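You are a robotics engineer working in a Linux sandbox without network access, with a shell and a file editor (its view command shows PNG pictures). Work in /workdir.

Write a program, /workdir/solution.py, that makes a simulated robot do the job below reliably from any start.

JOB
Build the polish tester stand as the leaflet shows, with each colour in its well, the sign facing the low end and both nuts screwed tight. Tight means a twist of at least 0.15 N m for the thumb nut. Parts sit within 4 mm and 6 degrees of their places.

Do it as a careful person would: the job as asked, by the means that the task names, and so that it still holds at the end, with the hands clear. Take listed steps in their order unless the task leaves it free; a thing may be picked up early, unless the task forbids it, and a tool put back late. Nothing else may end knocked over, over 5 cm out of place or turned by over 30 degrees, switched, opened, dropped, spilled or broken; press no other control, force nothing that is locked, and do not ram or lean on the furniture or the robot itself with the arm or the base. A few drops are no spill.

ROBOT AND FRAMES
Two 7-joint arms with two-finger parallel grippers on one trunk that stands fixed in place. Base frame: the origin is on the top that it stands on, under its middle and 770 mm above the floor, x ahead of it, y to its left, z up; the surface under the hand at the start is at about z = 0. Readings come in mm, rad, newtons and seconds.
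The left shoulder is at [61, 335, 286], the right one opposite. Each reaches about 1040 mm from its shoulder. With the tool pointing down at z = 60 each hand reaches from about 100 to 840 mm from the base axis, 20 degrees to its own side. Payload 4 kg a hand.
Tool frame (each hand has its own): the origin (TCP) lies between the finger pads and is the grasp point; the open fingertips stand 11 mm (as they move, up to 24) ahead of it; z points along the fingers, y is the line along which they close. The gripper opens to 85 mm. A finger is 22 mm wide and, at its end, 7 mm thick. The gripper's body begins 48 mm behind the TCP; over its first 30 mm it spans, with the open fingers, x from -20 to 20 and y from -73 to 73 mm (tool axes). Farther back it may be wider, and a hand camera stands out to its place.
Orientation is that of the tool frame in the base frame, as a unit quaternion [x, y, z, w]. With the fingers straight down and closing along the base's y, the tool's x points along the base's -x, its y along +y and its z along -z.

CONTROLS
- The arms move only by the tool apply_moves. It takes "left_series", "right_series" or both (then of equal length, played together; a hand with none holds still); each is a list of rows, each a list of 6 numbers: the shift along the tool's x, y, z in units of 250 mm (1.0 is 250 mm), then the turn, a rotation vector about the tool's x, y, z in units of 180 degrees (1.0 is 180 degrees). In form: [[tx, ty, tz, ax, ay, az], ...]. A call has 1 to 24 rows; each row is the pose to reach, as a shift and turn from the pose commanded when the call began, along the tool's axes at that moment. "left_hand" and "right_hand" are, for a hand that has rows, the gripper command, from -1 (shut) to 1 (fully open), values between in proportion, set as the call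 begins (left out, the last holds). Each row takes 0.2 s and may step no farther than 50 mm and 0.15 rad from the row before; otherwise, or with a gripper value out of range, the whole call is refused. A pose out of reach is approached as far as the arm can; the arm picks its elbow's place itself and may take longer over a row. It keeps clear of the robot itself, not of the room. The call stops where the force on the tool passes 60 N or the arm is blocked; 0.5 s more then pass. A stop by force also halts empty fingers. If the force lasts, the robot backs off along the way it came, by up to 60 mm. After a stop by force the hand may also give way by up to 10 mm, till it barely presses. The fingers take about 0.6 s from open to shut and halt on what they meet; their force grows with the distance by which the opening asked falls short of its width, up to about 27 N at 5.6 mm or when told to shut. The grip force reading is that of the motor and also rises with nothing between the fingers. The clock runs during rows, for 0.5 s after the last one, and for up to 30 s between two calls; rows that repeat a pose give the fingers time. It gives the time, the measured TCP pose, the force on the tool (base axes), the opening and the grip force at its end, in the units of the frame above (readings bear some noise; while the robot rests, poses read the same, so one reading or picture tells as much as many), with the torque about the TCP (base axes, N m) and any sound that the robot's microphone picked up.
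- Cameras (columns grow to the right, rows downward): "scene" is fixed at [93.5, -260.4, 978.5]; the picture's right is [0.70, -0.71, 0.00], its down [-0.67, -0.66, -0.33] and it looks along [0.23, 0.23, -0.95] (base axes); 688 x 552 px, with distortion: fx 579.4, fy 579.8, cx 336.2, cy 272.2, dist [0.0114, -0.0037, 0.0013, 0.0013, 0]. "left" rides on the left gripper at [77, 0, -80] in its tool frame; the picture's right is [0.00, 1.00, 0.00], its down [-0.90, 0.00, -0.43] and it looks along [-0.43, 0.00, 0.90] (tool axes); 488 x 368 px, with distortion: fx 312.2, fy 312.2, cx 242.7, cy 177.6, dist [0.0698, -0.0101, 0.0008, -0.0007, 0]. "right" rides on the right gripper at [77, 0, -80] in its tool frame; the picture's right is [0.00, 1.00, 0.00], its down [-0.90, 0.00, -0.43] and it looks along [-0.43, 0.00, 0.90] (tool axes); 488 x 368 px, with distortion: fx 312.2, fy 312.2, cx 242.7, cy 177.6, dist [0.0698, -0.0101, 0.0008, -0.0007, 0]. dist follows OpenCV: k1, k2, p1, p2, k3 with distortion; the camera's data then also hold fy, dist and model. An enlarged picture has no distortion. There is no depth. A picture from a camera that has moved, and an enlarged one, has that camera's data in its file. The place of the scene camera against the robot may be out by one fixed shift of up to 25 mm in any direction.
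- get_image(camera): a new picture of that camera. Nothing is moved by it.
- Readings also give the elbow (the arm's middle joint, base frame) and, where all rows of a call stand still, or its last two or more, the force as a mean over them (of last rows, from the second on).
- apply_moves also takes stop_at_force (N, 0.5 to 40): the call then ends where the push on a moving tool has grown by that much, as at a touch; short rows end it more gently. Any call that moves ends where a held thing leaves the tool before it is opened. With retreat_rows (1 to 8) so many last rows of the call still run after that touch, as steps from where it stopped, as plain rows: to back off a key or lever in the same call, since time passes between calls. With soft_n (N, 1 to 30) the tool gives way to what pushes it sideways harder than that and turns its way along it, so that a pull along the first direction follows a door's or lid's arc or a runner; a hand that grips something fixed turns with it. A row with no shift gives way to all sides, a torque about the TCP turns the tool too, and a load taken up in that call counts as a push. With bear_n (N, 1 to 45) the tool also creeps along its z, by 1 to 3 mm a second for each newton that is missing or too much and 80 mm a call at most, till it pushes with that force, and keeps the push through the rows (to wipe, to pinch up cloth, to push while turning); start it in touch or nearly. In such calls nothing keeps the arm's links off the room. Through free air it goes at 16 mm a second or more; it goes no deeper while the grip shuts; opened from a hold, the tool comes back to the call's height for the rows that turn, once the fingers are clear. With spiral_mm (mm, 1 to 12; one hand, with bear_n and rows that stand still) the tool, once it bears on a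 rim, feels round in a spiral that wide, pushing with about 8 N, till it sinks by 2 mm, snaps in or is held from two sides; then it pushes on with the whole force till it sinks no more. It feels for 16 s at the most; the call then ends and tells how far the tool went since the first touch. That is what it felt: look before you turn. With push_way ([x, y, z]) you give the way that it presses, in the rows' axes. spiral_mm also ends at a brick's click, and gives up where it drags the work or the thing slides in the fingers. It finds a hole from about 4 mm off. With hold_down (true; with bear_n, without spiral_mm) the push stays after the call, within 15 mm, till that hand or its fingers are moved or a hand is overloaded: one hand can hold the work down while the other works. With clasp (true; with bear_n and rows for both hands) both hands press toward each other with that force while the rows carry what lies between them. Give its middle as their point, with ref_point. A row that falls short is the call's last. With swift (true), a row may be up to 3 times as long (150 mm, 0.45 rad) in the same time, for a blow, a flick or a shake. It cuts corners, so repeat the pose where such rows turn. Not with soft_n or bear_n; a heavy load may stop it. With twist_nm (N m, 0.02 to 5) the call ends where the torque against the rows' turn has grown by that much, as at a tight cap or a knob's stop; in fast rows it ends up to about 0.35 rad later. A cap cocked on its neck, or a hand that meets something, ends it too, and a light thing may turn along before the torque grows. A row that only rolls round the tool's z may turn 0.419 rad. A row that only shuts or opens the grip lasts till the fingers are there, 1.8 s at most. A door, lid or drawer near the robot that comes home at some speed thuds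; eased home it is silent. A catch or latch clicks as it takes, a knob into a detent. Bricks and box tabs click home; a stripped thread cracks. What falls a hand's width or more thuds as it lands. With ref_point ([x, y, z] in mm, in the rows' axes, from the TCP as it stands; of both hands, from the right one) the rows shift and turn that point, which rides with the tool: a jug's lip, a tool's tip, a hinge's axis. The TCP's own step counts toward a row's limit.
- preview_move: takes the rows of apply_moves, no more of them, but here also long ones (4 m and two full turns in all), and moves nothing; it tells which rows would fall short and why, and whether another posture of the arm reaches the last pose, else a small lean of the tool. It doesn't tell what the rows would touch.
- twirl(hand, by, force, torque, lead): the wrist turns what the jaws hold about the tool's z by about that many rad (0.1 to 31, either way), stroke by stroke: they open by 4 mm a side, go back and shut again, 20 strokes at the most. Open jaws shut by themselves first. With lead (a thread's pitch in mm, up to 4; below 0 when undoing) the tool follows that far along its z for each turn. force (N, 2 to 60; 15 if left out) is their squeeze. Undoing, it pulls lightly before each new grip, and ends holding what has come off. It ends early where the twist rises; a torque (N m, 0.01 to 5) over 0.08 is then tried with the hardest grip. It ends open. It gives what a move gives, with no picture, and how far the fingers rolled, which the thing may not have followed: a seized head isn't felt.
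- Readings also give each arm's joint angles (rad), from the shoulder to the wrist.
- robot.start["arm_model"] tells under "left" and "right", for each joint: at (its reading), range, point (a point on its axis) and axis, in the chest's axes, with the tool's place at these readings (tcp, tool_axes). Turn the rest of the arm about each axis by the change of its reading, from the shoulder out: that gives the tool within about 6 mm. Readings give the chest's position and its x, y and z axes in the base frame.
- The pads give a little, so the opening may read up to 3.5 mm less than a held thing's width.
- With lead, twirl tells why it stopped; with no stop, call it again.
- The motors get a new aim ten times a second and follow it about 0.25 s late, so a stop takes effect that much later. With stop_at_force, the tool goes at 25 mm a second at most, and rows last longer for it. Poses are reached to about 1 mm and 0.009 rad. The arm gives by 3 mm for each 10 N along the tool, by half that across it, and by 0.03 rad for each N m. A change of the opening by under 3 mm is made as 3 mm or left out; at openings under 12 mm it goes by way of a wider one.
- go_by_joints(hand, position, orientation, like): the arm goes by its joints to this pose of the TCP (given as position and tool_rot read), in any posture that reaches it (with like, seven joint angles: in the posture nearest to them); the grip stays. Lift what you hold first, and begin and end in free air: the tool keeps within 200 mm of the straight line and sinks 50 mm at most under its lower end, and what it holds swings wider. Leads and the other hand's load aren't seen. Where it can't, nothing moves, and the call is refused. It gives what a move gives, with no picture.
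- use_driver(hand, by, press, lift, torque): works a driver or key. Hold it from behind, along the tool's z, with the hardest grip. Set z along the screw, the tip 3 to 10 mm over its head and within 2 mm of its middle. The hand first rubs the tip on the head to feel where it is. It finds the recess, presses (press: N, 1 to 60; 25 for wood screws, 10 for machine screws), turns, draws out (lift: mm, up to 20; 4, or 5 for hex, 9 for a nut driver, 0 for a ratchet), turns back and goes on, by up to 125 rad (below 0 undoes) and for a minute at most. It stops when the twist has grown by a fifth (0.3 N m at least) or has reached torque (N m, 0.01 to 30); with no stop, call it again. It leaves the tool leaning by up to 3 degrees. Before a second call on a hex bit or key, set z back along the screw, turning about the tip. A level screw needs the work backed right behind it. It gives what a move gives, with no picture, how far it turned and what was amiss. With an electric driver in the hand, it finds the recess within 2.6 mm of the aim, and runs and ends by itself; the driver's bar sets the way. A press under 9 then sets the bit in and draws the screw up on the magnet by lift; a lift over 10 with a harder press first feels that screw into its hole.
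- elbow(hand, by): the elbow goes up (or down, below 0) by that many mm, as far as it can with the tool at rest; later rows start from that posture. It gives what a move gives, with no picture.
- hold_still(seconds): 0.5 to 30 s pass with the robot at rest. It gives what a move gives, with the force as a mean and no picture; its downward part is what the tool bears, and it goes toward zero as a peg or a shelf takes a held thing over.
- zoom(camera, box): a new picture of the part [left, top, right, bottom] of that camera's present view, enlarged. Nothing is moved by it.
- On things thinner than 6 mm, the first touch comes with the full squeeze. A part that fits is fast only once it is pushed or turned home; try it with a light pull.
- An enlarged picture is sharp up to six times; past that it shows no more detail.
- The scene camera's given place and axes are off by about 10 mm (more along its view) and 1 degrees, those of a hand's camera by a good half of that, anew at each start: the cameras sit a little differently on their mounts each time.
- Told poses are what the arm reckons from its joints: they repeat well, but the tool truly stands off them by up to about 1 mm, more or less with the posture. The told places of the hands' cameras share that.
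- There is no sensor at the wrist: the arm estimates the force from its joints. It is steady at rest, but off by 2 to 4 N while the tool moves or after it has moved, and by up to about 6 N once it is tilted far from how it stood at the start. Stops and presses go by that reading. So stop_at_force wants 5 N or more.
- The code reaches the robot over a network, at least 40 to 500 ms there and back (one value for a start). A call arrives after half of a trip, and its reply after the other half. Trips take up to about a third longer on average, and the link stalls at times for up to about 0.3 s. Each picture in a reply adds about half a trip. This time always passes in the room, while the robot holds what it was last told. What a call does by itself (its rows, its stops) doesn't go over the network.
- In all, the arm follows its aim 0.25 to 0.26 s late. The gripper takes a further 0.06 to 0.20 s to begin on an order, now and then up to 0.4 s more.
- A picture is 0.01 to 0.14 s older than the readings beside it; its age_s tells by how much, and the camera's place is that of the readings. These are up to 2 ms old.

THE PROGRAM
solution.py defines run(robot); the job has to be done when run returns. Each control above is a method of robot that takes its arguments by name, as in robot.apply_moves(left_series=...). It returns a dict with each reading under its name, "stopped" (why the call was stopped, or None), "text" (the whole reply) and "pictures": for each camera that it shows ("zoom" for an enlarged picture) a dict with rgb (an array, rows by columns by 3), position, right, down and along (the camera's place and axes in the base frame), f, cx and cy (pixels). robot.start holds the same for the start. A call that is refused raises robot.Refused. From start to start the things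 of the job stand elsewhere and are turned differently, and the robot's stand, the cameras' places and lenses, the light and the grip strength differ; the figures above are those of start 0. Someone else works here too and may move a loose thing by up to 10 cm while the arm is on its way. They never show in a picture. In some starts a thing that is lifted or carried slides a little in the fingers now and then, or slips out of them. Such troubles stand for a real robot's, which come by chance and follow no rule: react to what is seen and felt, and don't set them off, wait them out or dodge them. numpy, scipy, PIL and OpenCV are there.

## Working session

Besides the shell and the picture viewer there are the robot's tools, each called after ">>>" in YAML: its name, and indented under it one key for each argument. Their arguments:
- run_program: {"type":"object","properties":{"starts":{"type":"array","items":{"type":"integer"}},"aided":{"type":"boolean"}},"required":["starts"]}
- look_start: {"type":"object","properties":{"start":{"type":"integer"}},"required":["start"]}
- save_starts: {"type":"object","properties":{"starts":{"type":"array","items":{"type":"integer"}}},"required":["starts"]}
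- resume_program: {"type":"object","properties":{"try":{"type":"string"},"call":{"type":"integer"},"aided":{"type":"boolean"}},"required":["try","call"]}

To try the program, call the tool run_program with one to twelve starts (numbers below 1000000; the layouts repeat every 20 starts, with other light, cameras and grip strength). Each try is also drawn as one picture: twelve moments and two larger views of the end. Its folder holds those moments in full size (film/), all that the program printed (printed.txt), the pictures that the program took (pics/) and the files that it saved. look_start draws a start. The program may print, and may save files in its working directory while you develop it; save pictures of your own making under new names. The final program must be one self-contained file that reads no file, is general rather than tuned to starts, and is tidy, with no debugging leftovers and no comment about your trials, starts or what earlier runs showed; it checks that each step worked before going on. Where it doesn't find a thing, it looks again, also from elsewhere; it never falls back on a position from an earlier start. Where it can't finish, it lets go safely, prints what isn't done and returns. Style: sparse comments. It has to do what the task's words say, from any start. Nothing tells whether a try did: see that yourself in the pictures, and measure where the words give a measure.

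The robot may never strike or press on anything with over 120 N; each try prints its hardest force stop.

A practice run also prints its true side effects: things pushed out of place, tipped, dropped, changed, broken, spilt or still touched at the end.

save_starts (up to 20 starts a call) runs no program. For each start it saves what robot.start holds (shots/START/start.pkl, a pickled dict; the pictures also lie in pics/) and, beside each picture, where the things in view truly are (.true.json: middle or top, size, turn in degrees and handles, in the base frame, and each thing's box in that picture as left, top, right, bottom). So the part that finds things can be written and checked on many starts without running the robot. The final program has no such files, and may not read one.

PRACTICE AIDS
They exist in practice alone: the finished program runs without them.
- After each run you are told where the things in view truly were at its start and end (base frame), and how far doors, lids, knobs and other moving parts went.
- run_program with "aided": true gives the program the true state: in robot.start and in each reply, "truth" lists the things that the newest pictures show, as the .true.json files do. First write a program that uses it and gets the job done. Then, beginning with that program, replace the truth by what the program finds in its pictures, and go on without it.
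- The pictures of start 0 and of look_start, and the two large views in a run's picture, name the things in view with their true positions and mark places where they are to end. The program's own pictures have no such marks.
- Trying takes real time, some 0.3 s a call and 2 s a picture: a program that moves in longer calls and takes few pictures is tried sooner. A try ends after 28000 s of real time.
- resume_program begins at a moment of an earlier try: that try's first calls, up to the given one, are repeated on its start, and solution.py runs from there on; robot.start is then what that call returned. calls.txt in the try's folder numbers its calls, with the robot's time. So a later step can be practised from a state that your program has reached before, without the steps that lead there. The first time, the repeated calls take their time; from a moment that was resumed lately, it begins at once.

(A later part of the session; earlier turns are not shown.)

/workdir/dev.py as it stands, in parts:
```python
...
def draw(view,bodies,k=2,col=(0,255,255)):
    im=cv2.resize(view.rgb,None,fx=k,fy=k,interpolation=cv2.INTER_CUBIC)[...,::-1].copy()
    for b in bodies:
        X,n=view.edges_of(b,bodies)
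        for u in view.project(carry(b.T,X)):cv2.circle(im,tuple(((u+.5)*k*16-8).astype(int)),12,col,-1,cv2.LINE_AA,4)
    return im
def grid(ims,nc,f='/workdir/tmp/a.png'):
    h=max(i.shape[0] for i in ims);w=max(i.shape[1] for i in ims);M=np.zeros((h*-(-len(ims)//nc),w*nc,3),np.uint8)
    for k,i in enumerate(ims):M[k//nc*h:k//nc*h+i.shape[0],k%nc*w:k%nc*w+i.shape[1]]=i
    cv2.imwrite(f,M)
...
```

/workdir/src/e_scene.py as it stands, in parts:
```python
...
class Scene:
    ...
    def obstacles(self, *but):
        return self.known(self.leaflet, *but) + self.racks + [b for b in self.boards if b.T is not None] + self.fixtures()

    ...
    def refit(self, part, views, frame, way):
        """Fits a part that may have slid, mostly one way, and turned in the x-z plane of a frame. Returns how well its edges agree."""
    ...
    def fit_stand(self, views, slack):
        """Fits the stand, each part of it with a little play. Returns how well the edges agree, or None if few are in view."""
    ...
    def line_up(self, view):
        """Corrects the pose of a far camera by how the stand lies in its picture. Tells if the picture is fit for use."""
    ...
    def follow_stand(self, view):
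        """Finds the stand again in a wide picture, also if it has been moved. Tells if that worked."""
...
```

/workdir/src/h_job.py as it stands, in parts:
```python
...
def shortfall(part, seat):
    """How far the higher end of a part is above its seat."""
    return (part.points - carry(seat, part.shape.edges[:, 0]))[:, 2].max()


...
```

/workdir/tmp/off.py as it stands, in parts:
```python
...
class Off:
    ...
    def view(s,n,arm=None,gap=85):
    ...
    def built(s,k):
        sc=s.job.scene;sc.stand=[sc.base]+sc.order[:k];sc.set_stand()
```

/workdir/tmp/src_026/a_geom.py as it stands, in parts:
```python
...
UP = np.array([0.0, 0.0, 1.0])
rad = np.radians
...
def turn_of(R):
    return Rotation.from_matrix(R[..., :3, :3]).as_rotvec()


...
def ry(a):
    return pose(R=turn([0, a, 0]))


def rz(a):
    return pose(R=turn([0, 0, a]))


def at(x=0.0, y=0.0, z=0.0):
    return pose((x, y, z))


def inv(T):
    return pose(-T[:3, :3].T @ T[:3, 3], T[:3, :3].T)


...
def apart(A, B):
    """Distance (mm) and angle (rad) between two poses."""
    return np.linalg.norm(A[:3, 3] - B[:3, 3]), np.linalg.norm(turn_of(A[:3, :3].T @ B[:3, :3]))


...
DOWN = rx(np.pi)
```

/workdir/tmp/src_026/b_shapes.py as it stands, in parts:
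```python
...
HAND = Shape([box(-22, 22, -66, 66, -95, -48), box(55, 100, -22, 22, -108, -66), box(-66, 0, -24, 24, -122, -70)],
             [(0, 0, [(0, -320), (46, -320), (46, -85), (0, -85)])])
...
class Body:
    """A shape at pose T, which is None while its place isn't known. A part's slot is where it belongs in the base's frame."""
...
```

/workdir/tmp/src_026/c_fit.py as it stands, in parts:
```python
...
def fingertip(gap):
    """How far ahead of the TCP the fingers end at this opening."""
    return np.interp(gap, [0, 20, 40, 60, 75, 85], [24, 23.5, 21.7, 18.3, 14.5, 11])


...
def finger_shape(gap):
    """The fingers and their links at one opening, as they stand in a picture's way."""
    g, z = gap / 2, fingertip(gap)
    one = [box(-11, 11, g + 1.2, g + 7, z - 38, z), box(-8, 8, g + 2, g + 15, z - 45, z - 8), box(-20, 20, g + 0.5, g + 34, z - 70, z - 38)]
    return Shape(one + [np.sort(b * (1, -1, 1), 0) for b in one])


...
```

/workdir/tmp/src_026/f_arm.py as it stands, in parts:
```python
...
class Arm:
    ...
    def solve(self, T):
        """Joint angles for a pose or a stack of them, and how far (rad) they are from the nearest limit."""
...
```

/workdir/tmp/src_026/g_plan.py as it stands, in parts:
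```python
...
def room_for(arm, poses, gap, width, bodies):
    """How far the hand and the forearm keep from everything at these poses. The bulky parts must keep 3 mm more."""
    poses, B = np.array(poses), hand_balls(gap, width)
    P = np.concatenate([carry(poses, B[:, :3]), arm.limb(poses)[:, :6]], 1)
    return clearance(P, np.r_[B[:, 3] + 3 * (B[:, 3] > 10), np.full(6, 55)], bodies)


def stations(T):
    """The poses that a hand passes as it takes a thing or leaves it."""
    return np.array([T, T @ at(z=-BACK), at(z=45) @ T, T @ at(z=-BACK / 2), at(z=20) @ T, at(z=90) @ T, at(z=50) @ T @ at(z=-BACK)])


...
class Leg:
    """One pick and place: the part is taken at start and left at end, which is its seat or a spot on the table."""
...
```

View /workdir/tmp/a.png

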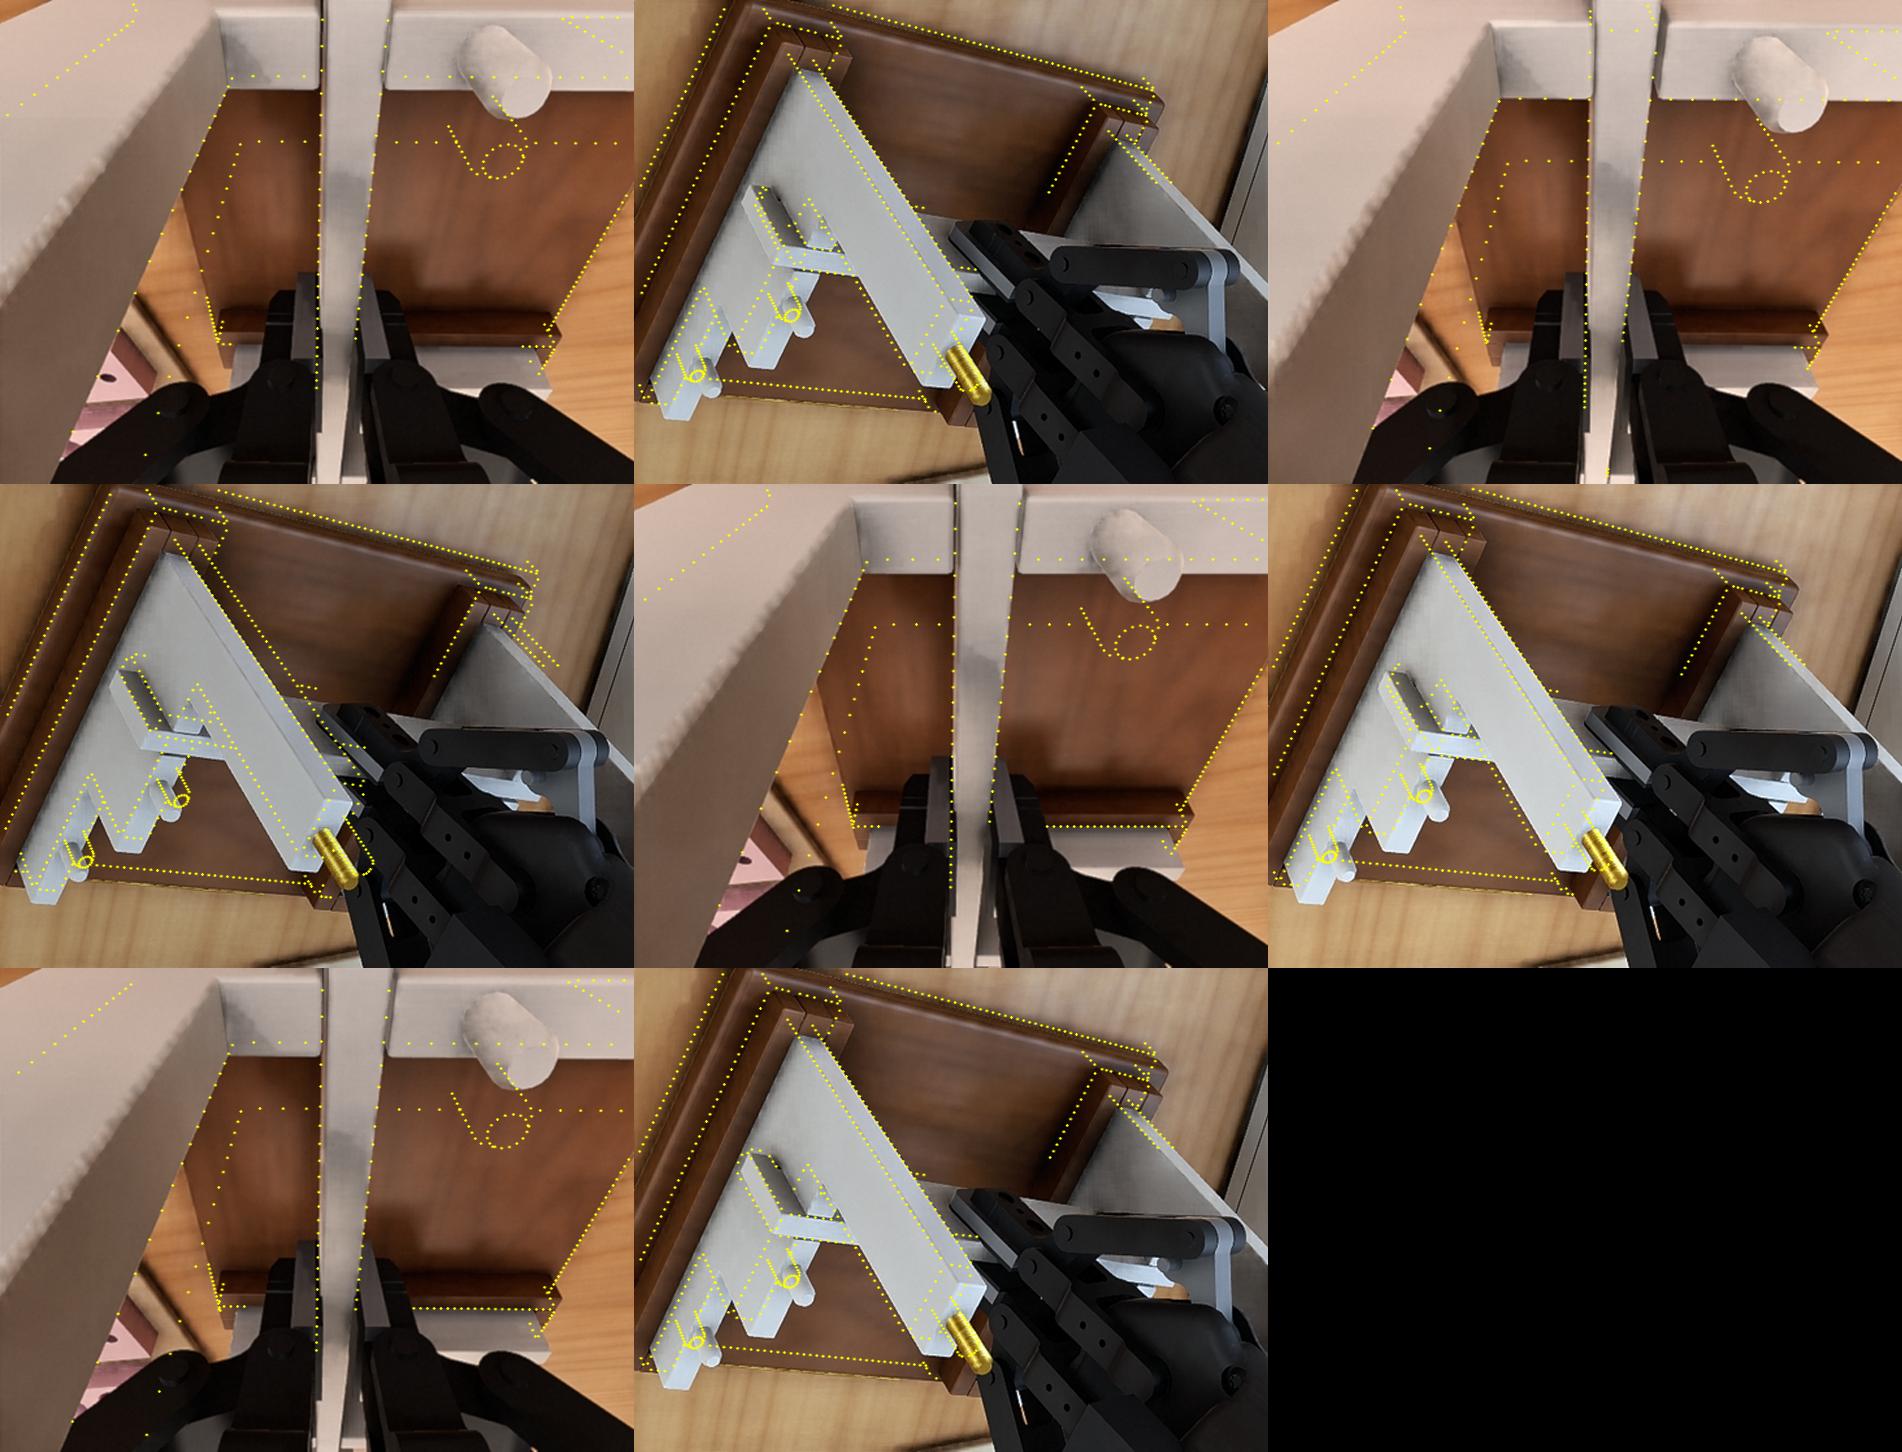

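```bash
cd /workdir && cat > tmp/t88.py <<'E'
exec(open('/workdir/tmp/off.py').read())
def six(T): return '(%.1f %.1f %.1f | %.1f %.1f %.1f)' % (*T[:3, 3], *np.degrees(turn_of(T)))
for a,b in ('rl',):
  o=Off('/workdir/runs/026_start199');o.built(2);sc=o.job.scene;part=sc.order[2]
  ims=[];grasp=None
  for own,far in [(97,98),(121,122),(125,126),(129,130),(141,142),(165,166),(174,175),(178,179),(186,187),(190,191),(196,197)]:
    V=o.view(own,a,gap=8);W=o.view(far,b,gap=85)
    W.blinds+= [Body(finger_shape(8),V.tool),Body(HAND,V.tool)]
    if own in(97,121,165):
        seat=sc.seat(part);G=None
        G=at(z=22)@DOWN
        G=min((G@rz(q)@ry(rad(t))@at(z=13-fingertip(8)) for q in (0,np.pi) for t in (-15,15)),key=lambda G:apart(seat@G,V.tool)[1]);grasp=inv(G)
        w=o.view(own-2,a,gap=8);part.T=w.tool@grasp;print(sc.follow_stand(w),sc.base.middle)
    part.T=V.tool@grasp
    print(own,'%.2f'%sc.fit_stand([V],4.0),sc.line_up(W),'tool',six(inv(sc.seat(part)@G)@V.tool),end=' ')
    s=sc.refit(part,[V,W],V.tool@at(z=6),-UP);grasp=inv(V.tool)@part.T
    arm=V.arm;arm.held=part;arm.grasp=grasp;arm.leg=Leg(arm,G,8,None,None,True);tool=sc.seat(part)@inv(grasp);P=stations(tool)
    print('%.2f'%s,six(G@grasp),six(inv(sc.seat(part))@part.T),'%.1f'%shortfall(part,sc.seat(part)),'slack %.2f room %.1f'%(arm.solve(P[:3])[1].min(),room_for(arm,P,22,8,sc.obstacles(part))),'%.1f'%room_for(arm,stations(sc.seat(part)@G),22,8,sc.obstacles(part)))
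    if own in(125,141,174,196):ims+=[draw(V,[part]+sc.stand,1.3),draw(W,[part]+sc.stand,1.3)]
grid(ims,3)
E
python3 tmp/t88.py
```

```text
True [ 285.39 -120.76   14.69]
97 0.80 True tool (-18.0 -0.2 -69.7 | 0.1 -0.3 0.3) 0.57 (-8.3 -1.5 -0.8 | -0.5 -1.1 0.3) (-7.8 -1.3 71.2 | -0.4 -0.8 0.0) 72.5 slack 0.46 room -5.2 2.1
True [ 285.78 -120.55   15.03]
121 0.78 True tool (-17.8 -0.6 -69.6 | -0.0 0.0 0.2) 0.63 (-0.5 -1.5 -0.4 | -0.5 0.1 0.3) (0.4 -1.0 71.5 | -0.6 0.1 0.2) 71.7 slack 0.43 room 2.1 2.2
125 0.72 True tool (0.5 -2.3 -2.0 | 0.4 0.5 -0.1) 0.73 (-1.1 -1.9 0.4 | -0.4 -0.4 -0.1) (0.1 0.6 2.2 | -0.0 -0.9 -0.1) 3.6 slack 0.44 room 0.8 2.1
129 0.75 True tool (-9.9 -3.2 -43.0 | 0.4 -0.8 -0.1) 0.79 (-1.5 -1.8 0.5 | -0.5 -0.2 -0.3) (-0.4 1.6 44.7 | -0.1 0.7 -0.3) 45.7 slack 0.44 room 0.7 2.1
141 0.72 True tool (1.6 -2.8 -2.1 | 0.2 -0.3 -0.2) 0.69 (-1.5 -2.0 0.8 | -0.5 -1.3 -0.1) (0.4 1.0 2.5 | -0.3 -0.9 0.1) 4.0 slack 0.45 room -0.9 1.8
True [ 285.66 -120.73   14.95]
165 0.79 True tool (-17.9 -0.1 -70.4 | 0.1 -0.2 0.3) 0.65 (0.2 -1.5 -1.1 | -0.5 -0.4 0.3) (1.0 -1.4 71.5 | -0.5 -0.2 0.0) 71.9 slack 0.44 room 2.1 2.2
174 0.72 True tool (0.7 -2.5 -3.1 | 0.1 0.1 0.2) 0.70 (-1.3 -2.0 -0.2 | -0.4 -0.2 0.0) (0.2 0.6 2.7 | -0.3 -0.3 -0.2) 3.2 slack 0.44 room 1.0 1.6
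178 0.76 True tool (-10.0 -3.4 -44.1 | 0.2 -0.5 -0.1) 0.82 (-1.2 -1.8 -0.4 | -0.4 0.1 -0.2) (0.3 1.6 44.8 | -0.2 0.5 -0.2) 45.6 slack 0.43 room 1.1 2.2
186 0.73 True tool (0.8 -2.6 -2.6 | 0.4 -0.2 0.0) 0.73 (-1.0 -1.9 0.2 | -0.3 -0.8 -0.1) (0.2 0.9 2.5 | 0.1 -0.6 -0.2) 3.4 slack 0.44 room -0.3 2.1
190 0.77 True tool (-10.5 -2.8 -42.8 | -0.0 -1.1 -0.5) 0.83 (-0.6 -1.8 0.2 | -0.4 -0.6 -0.2) (-0.3 1.0 44.4 | -0.3 0.5 0.3) 45.1 slack 0.44 room 0.1 2.2
196 0.75 True tool (-0.0 -2.5 -2.5 | 0.5 -0.7 -0.1) 0.73 (-0.8 -1.9 0.5 | -0.5 -1.3 -0.1) (-0.6 0.9 2.9 | 0.0 -0.6 -0.2) 3.9 slack 0.45 room -0.7 2.0
```

View /workdir/tmp/a.png

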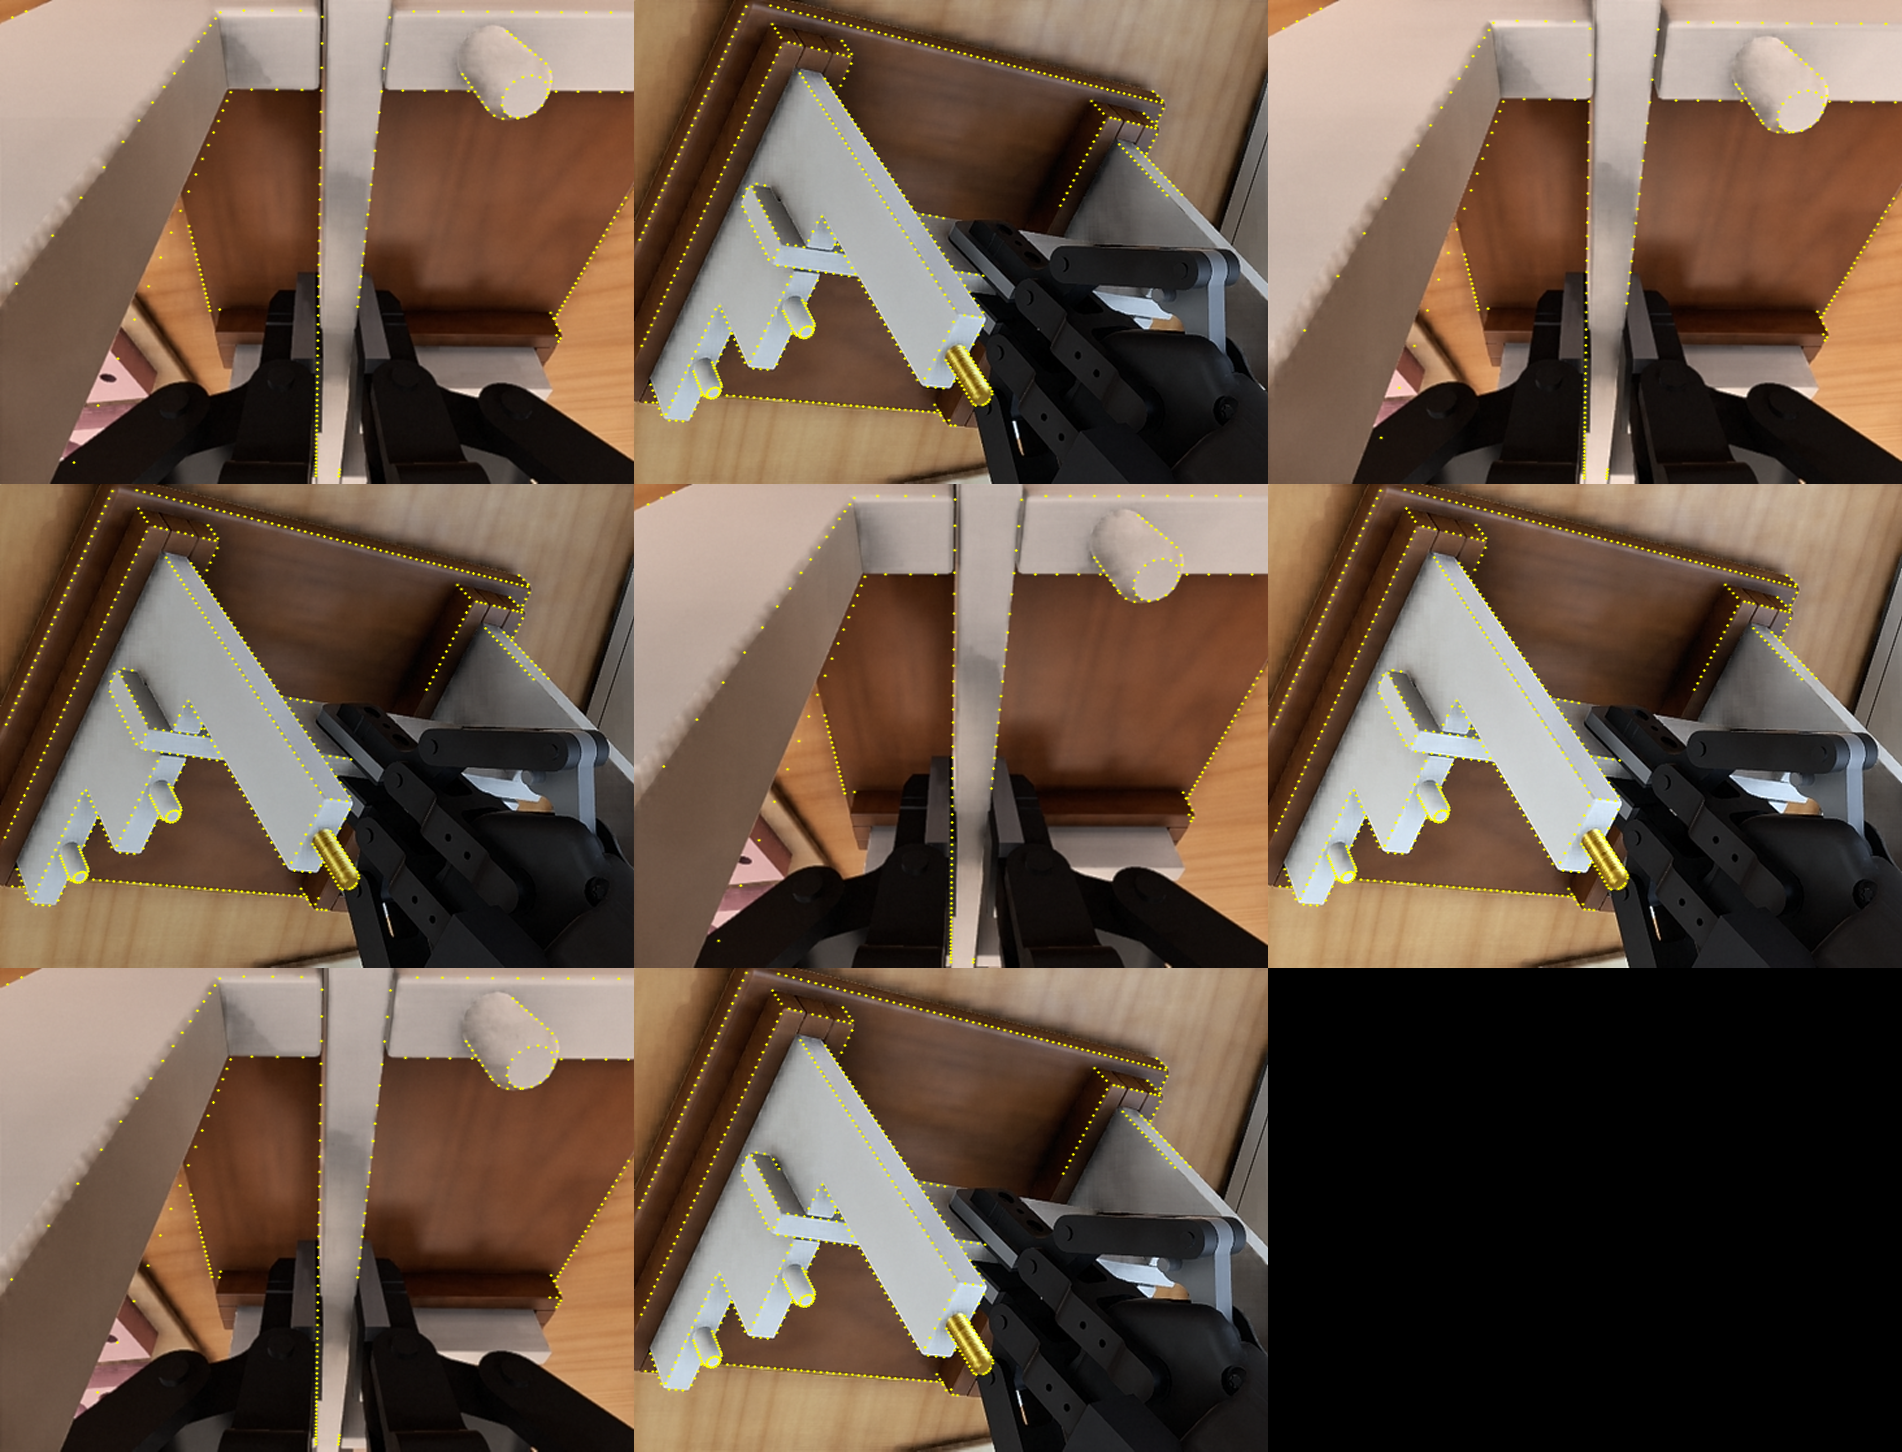

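```bash
cd /workdir && wc -l src/*.py && diff -r src tmp/src_026 | head -150
```

```text
    90 src/a_geom.py
   214 src/b_shapes.py
   216 src/c_fit.py
   238 src/d_find.py
   365 src/e_scene.py
   244 src/f_arm.py
   144 src/g_plan.py
   622 src/h_job.py
  2133 total
diff -r src/d_find.py tmp/src_026/d_find.py
225,232d224
< def has_plain_top(view, nut):
<     """Whether the picture shows an even face, with no hole or flank, where the nut's top should be."""
<     us = np.arange(-7, 7.1, 0.5)
<     rgb, _ = sheet(view, nut.T @ at(z=NUT.hi[2]), us, us)
<     slope = np.hypot(*np.gradient(cv2.GaussianBlur(np.log(rgb[..., 0] + rgb[..., 1] + 40), (0, 0), 1), 0.5))
<     return np.percentile(slope[np.hypot(*np.meshgrid(us, us)) < 7], 90) < 0.2
< 
< 
diff -r src/e_scene.py tmp/src_026/e_scene.py
24,29d23
< def tipped(part, tilts):
<     """Poses of a round part about its middle, with its axis so many degrees off the upright, toward all sides."""
<     return [part.frame @ rz(a) @ ry(tilt) @ at(*-part.shape.middle) for tilt in rad(tilts)
<             for a in np.linspace(0, 2 * np.pi, 1 + round(17 * np.sin(tilt)), endpoint=False)]
< 
< 
166c160
<         if shape is not NUT and not self.is_resting(part):
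---
>         if not self.is_resting(part):
168a163,166
>         poses = [part.T]
>         if shape is NUT:
>             poses += [at(*part.middle[:2]) @ rz(a) @ resting(NUT, rest) for rest in RESTS[NUT]
>                       for a in (rad(np.arange(0, 360, 20)) if abs(rest[2, 2]) < 0.5 else [0])]
170c168
<         for T in tipped(part, (0, 90, 180)) if shape is NUT else [part.T]:
---
>         for T in poses:
178,179d175
<         if shape is NUT and max(t[0] for t in trials) < 0.6:
<             trials += [(0.9 * self.settle(trial, views, others), trial) for T in tipped(part, range(0, 181, 18)) for trial in [Body(NUT, T)]]
diff -r src/h_job.py tmp/src_026/h_job.py
428c428
<         if share < 0.3 or (part.shape is NUT and not has_plain_top(views[0], part)):
---
>         if share < 0.3:
```

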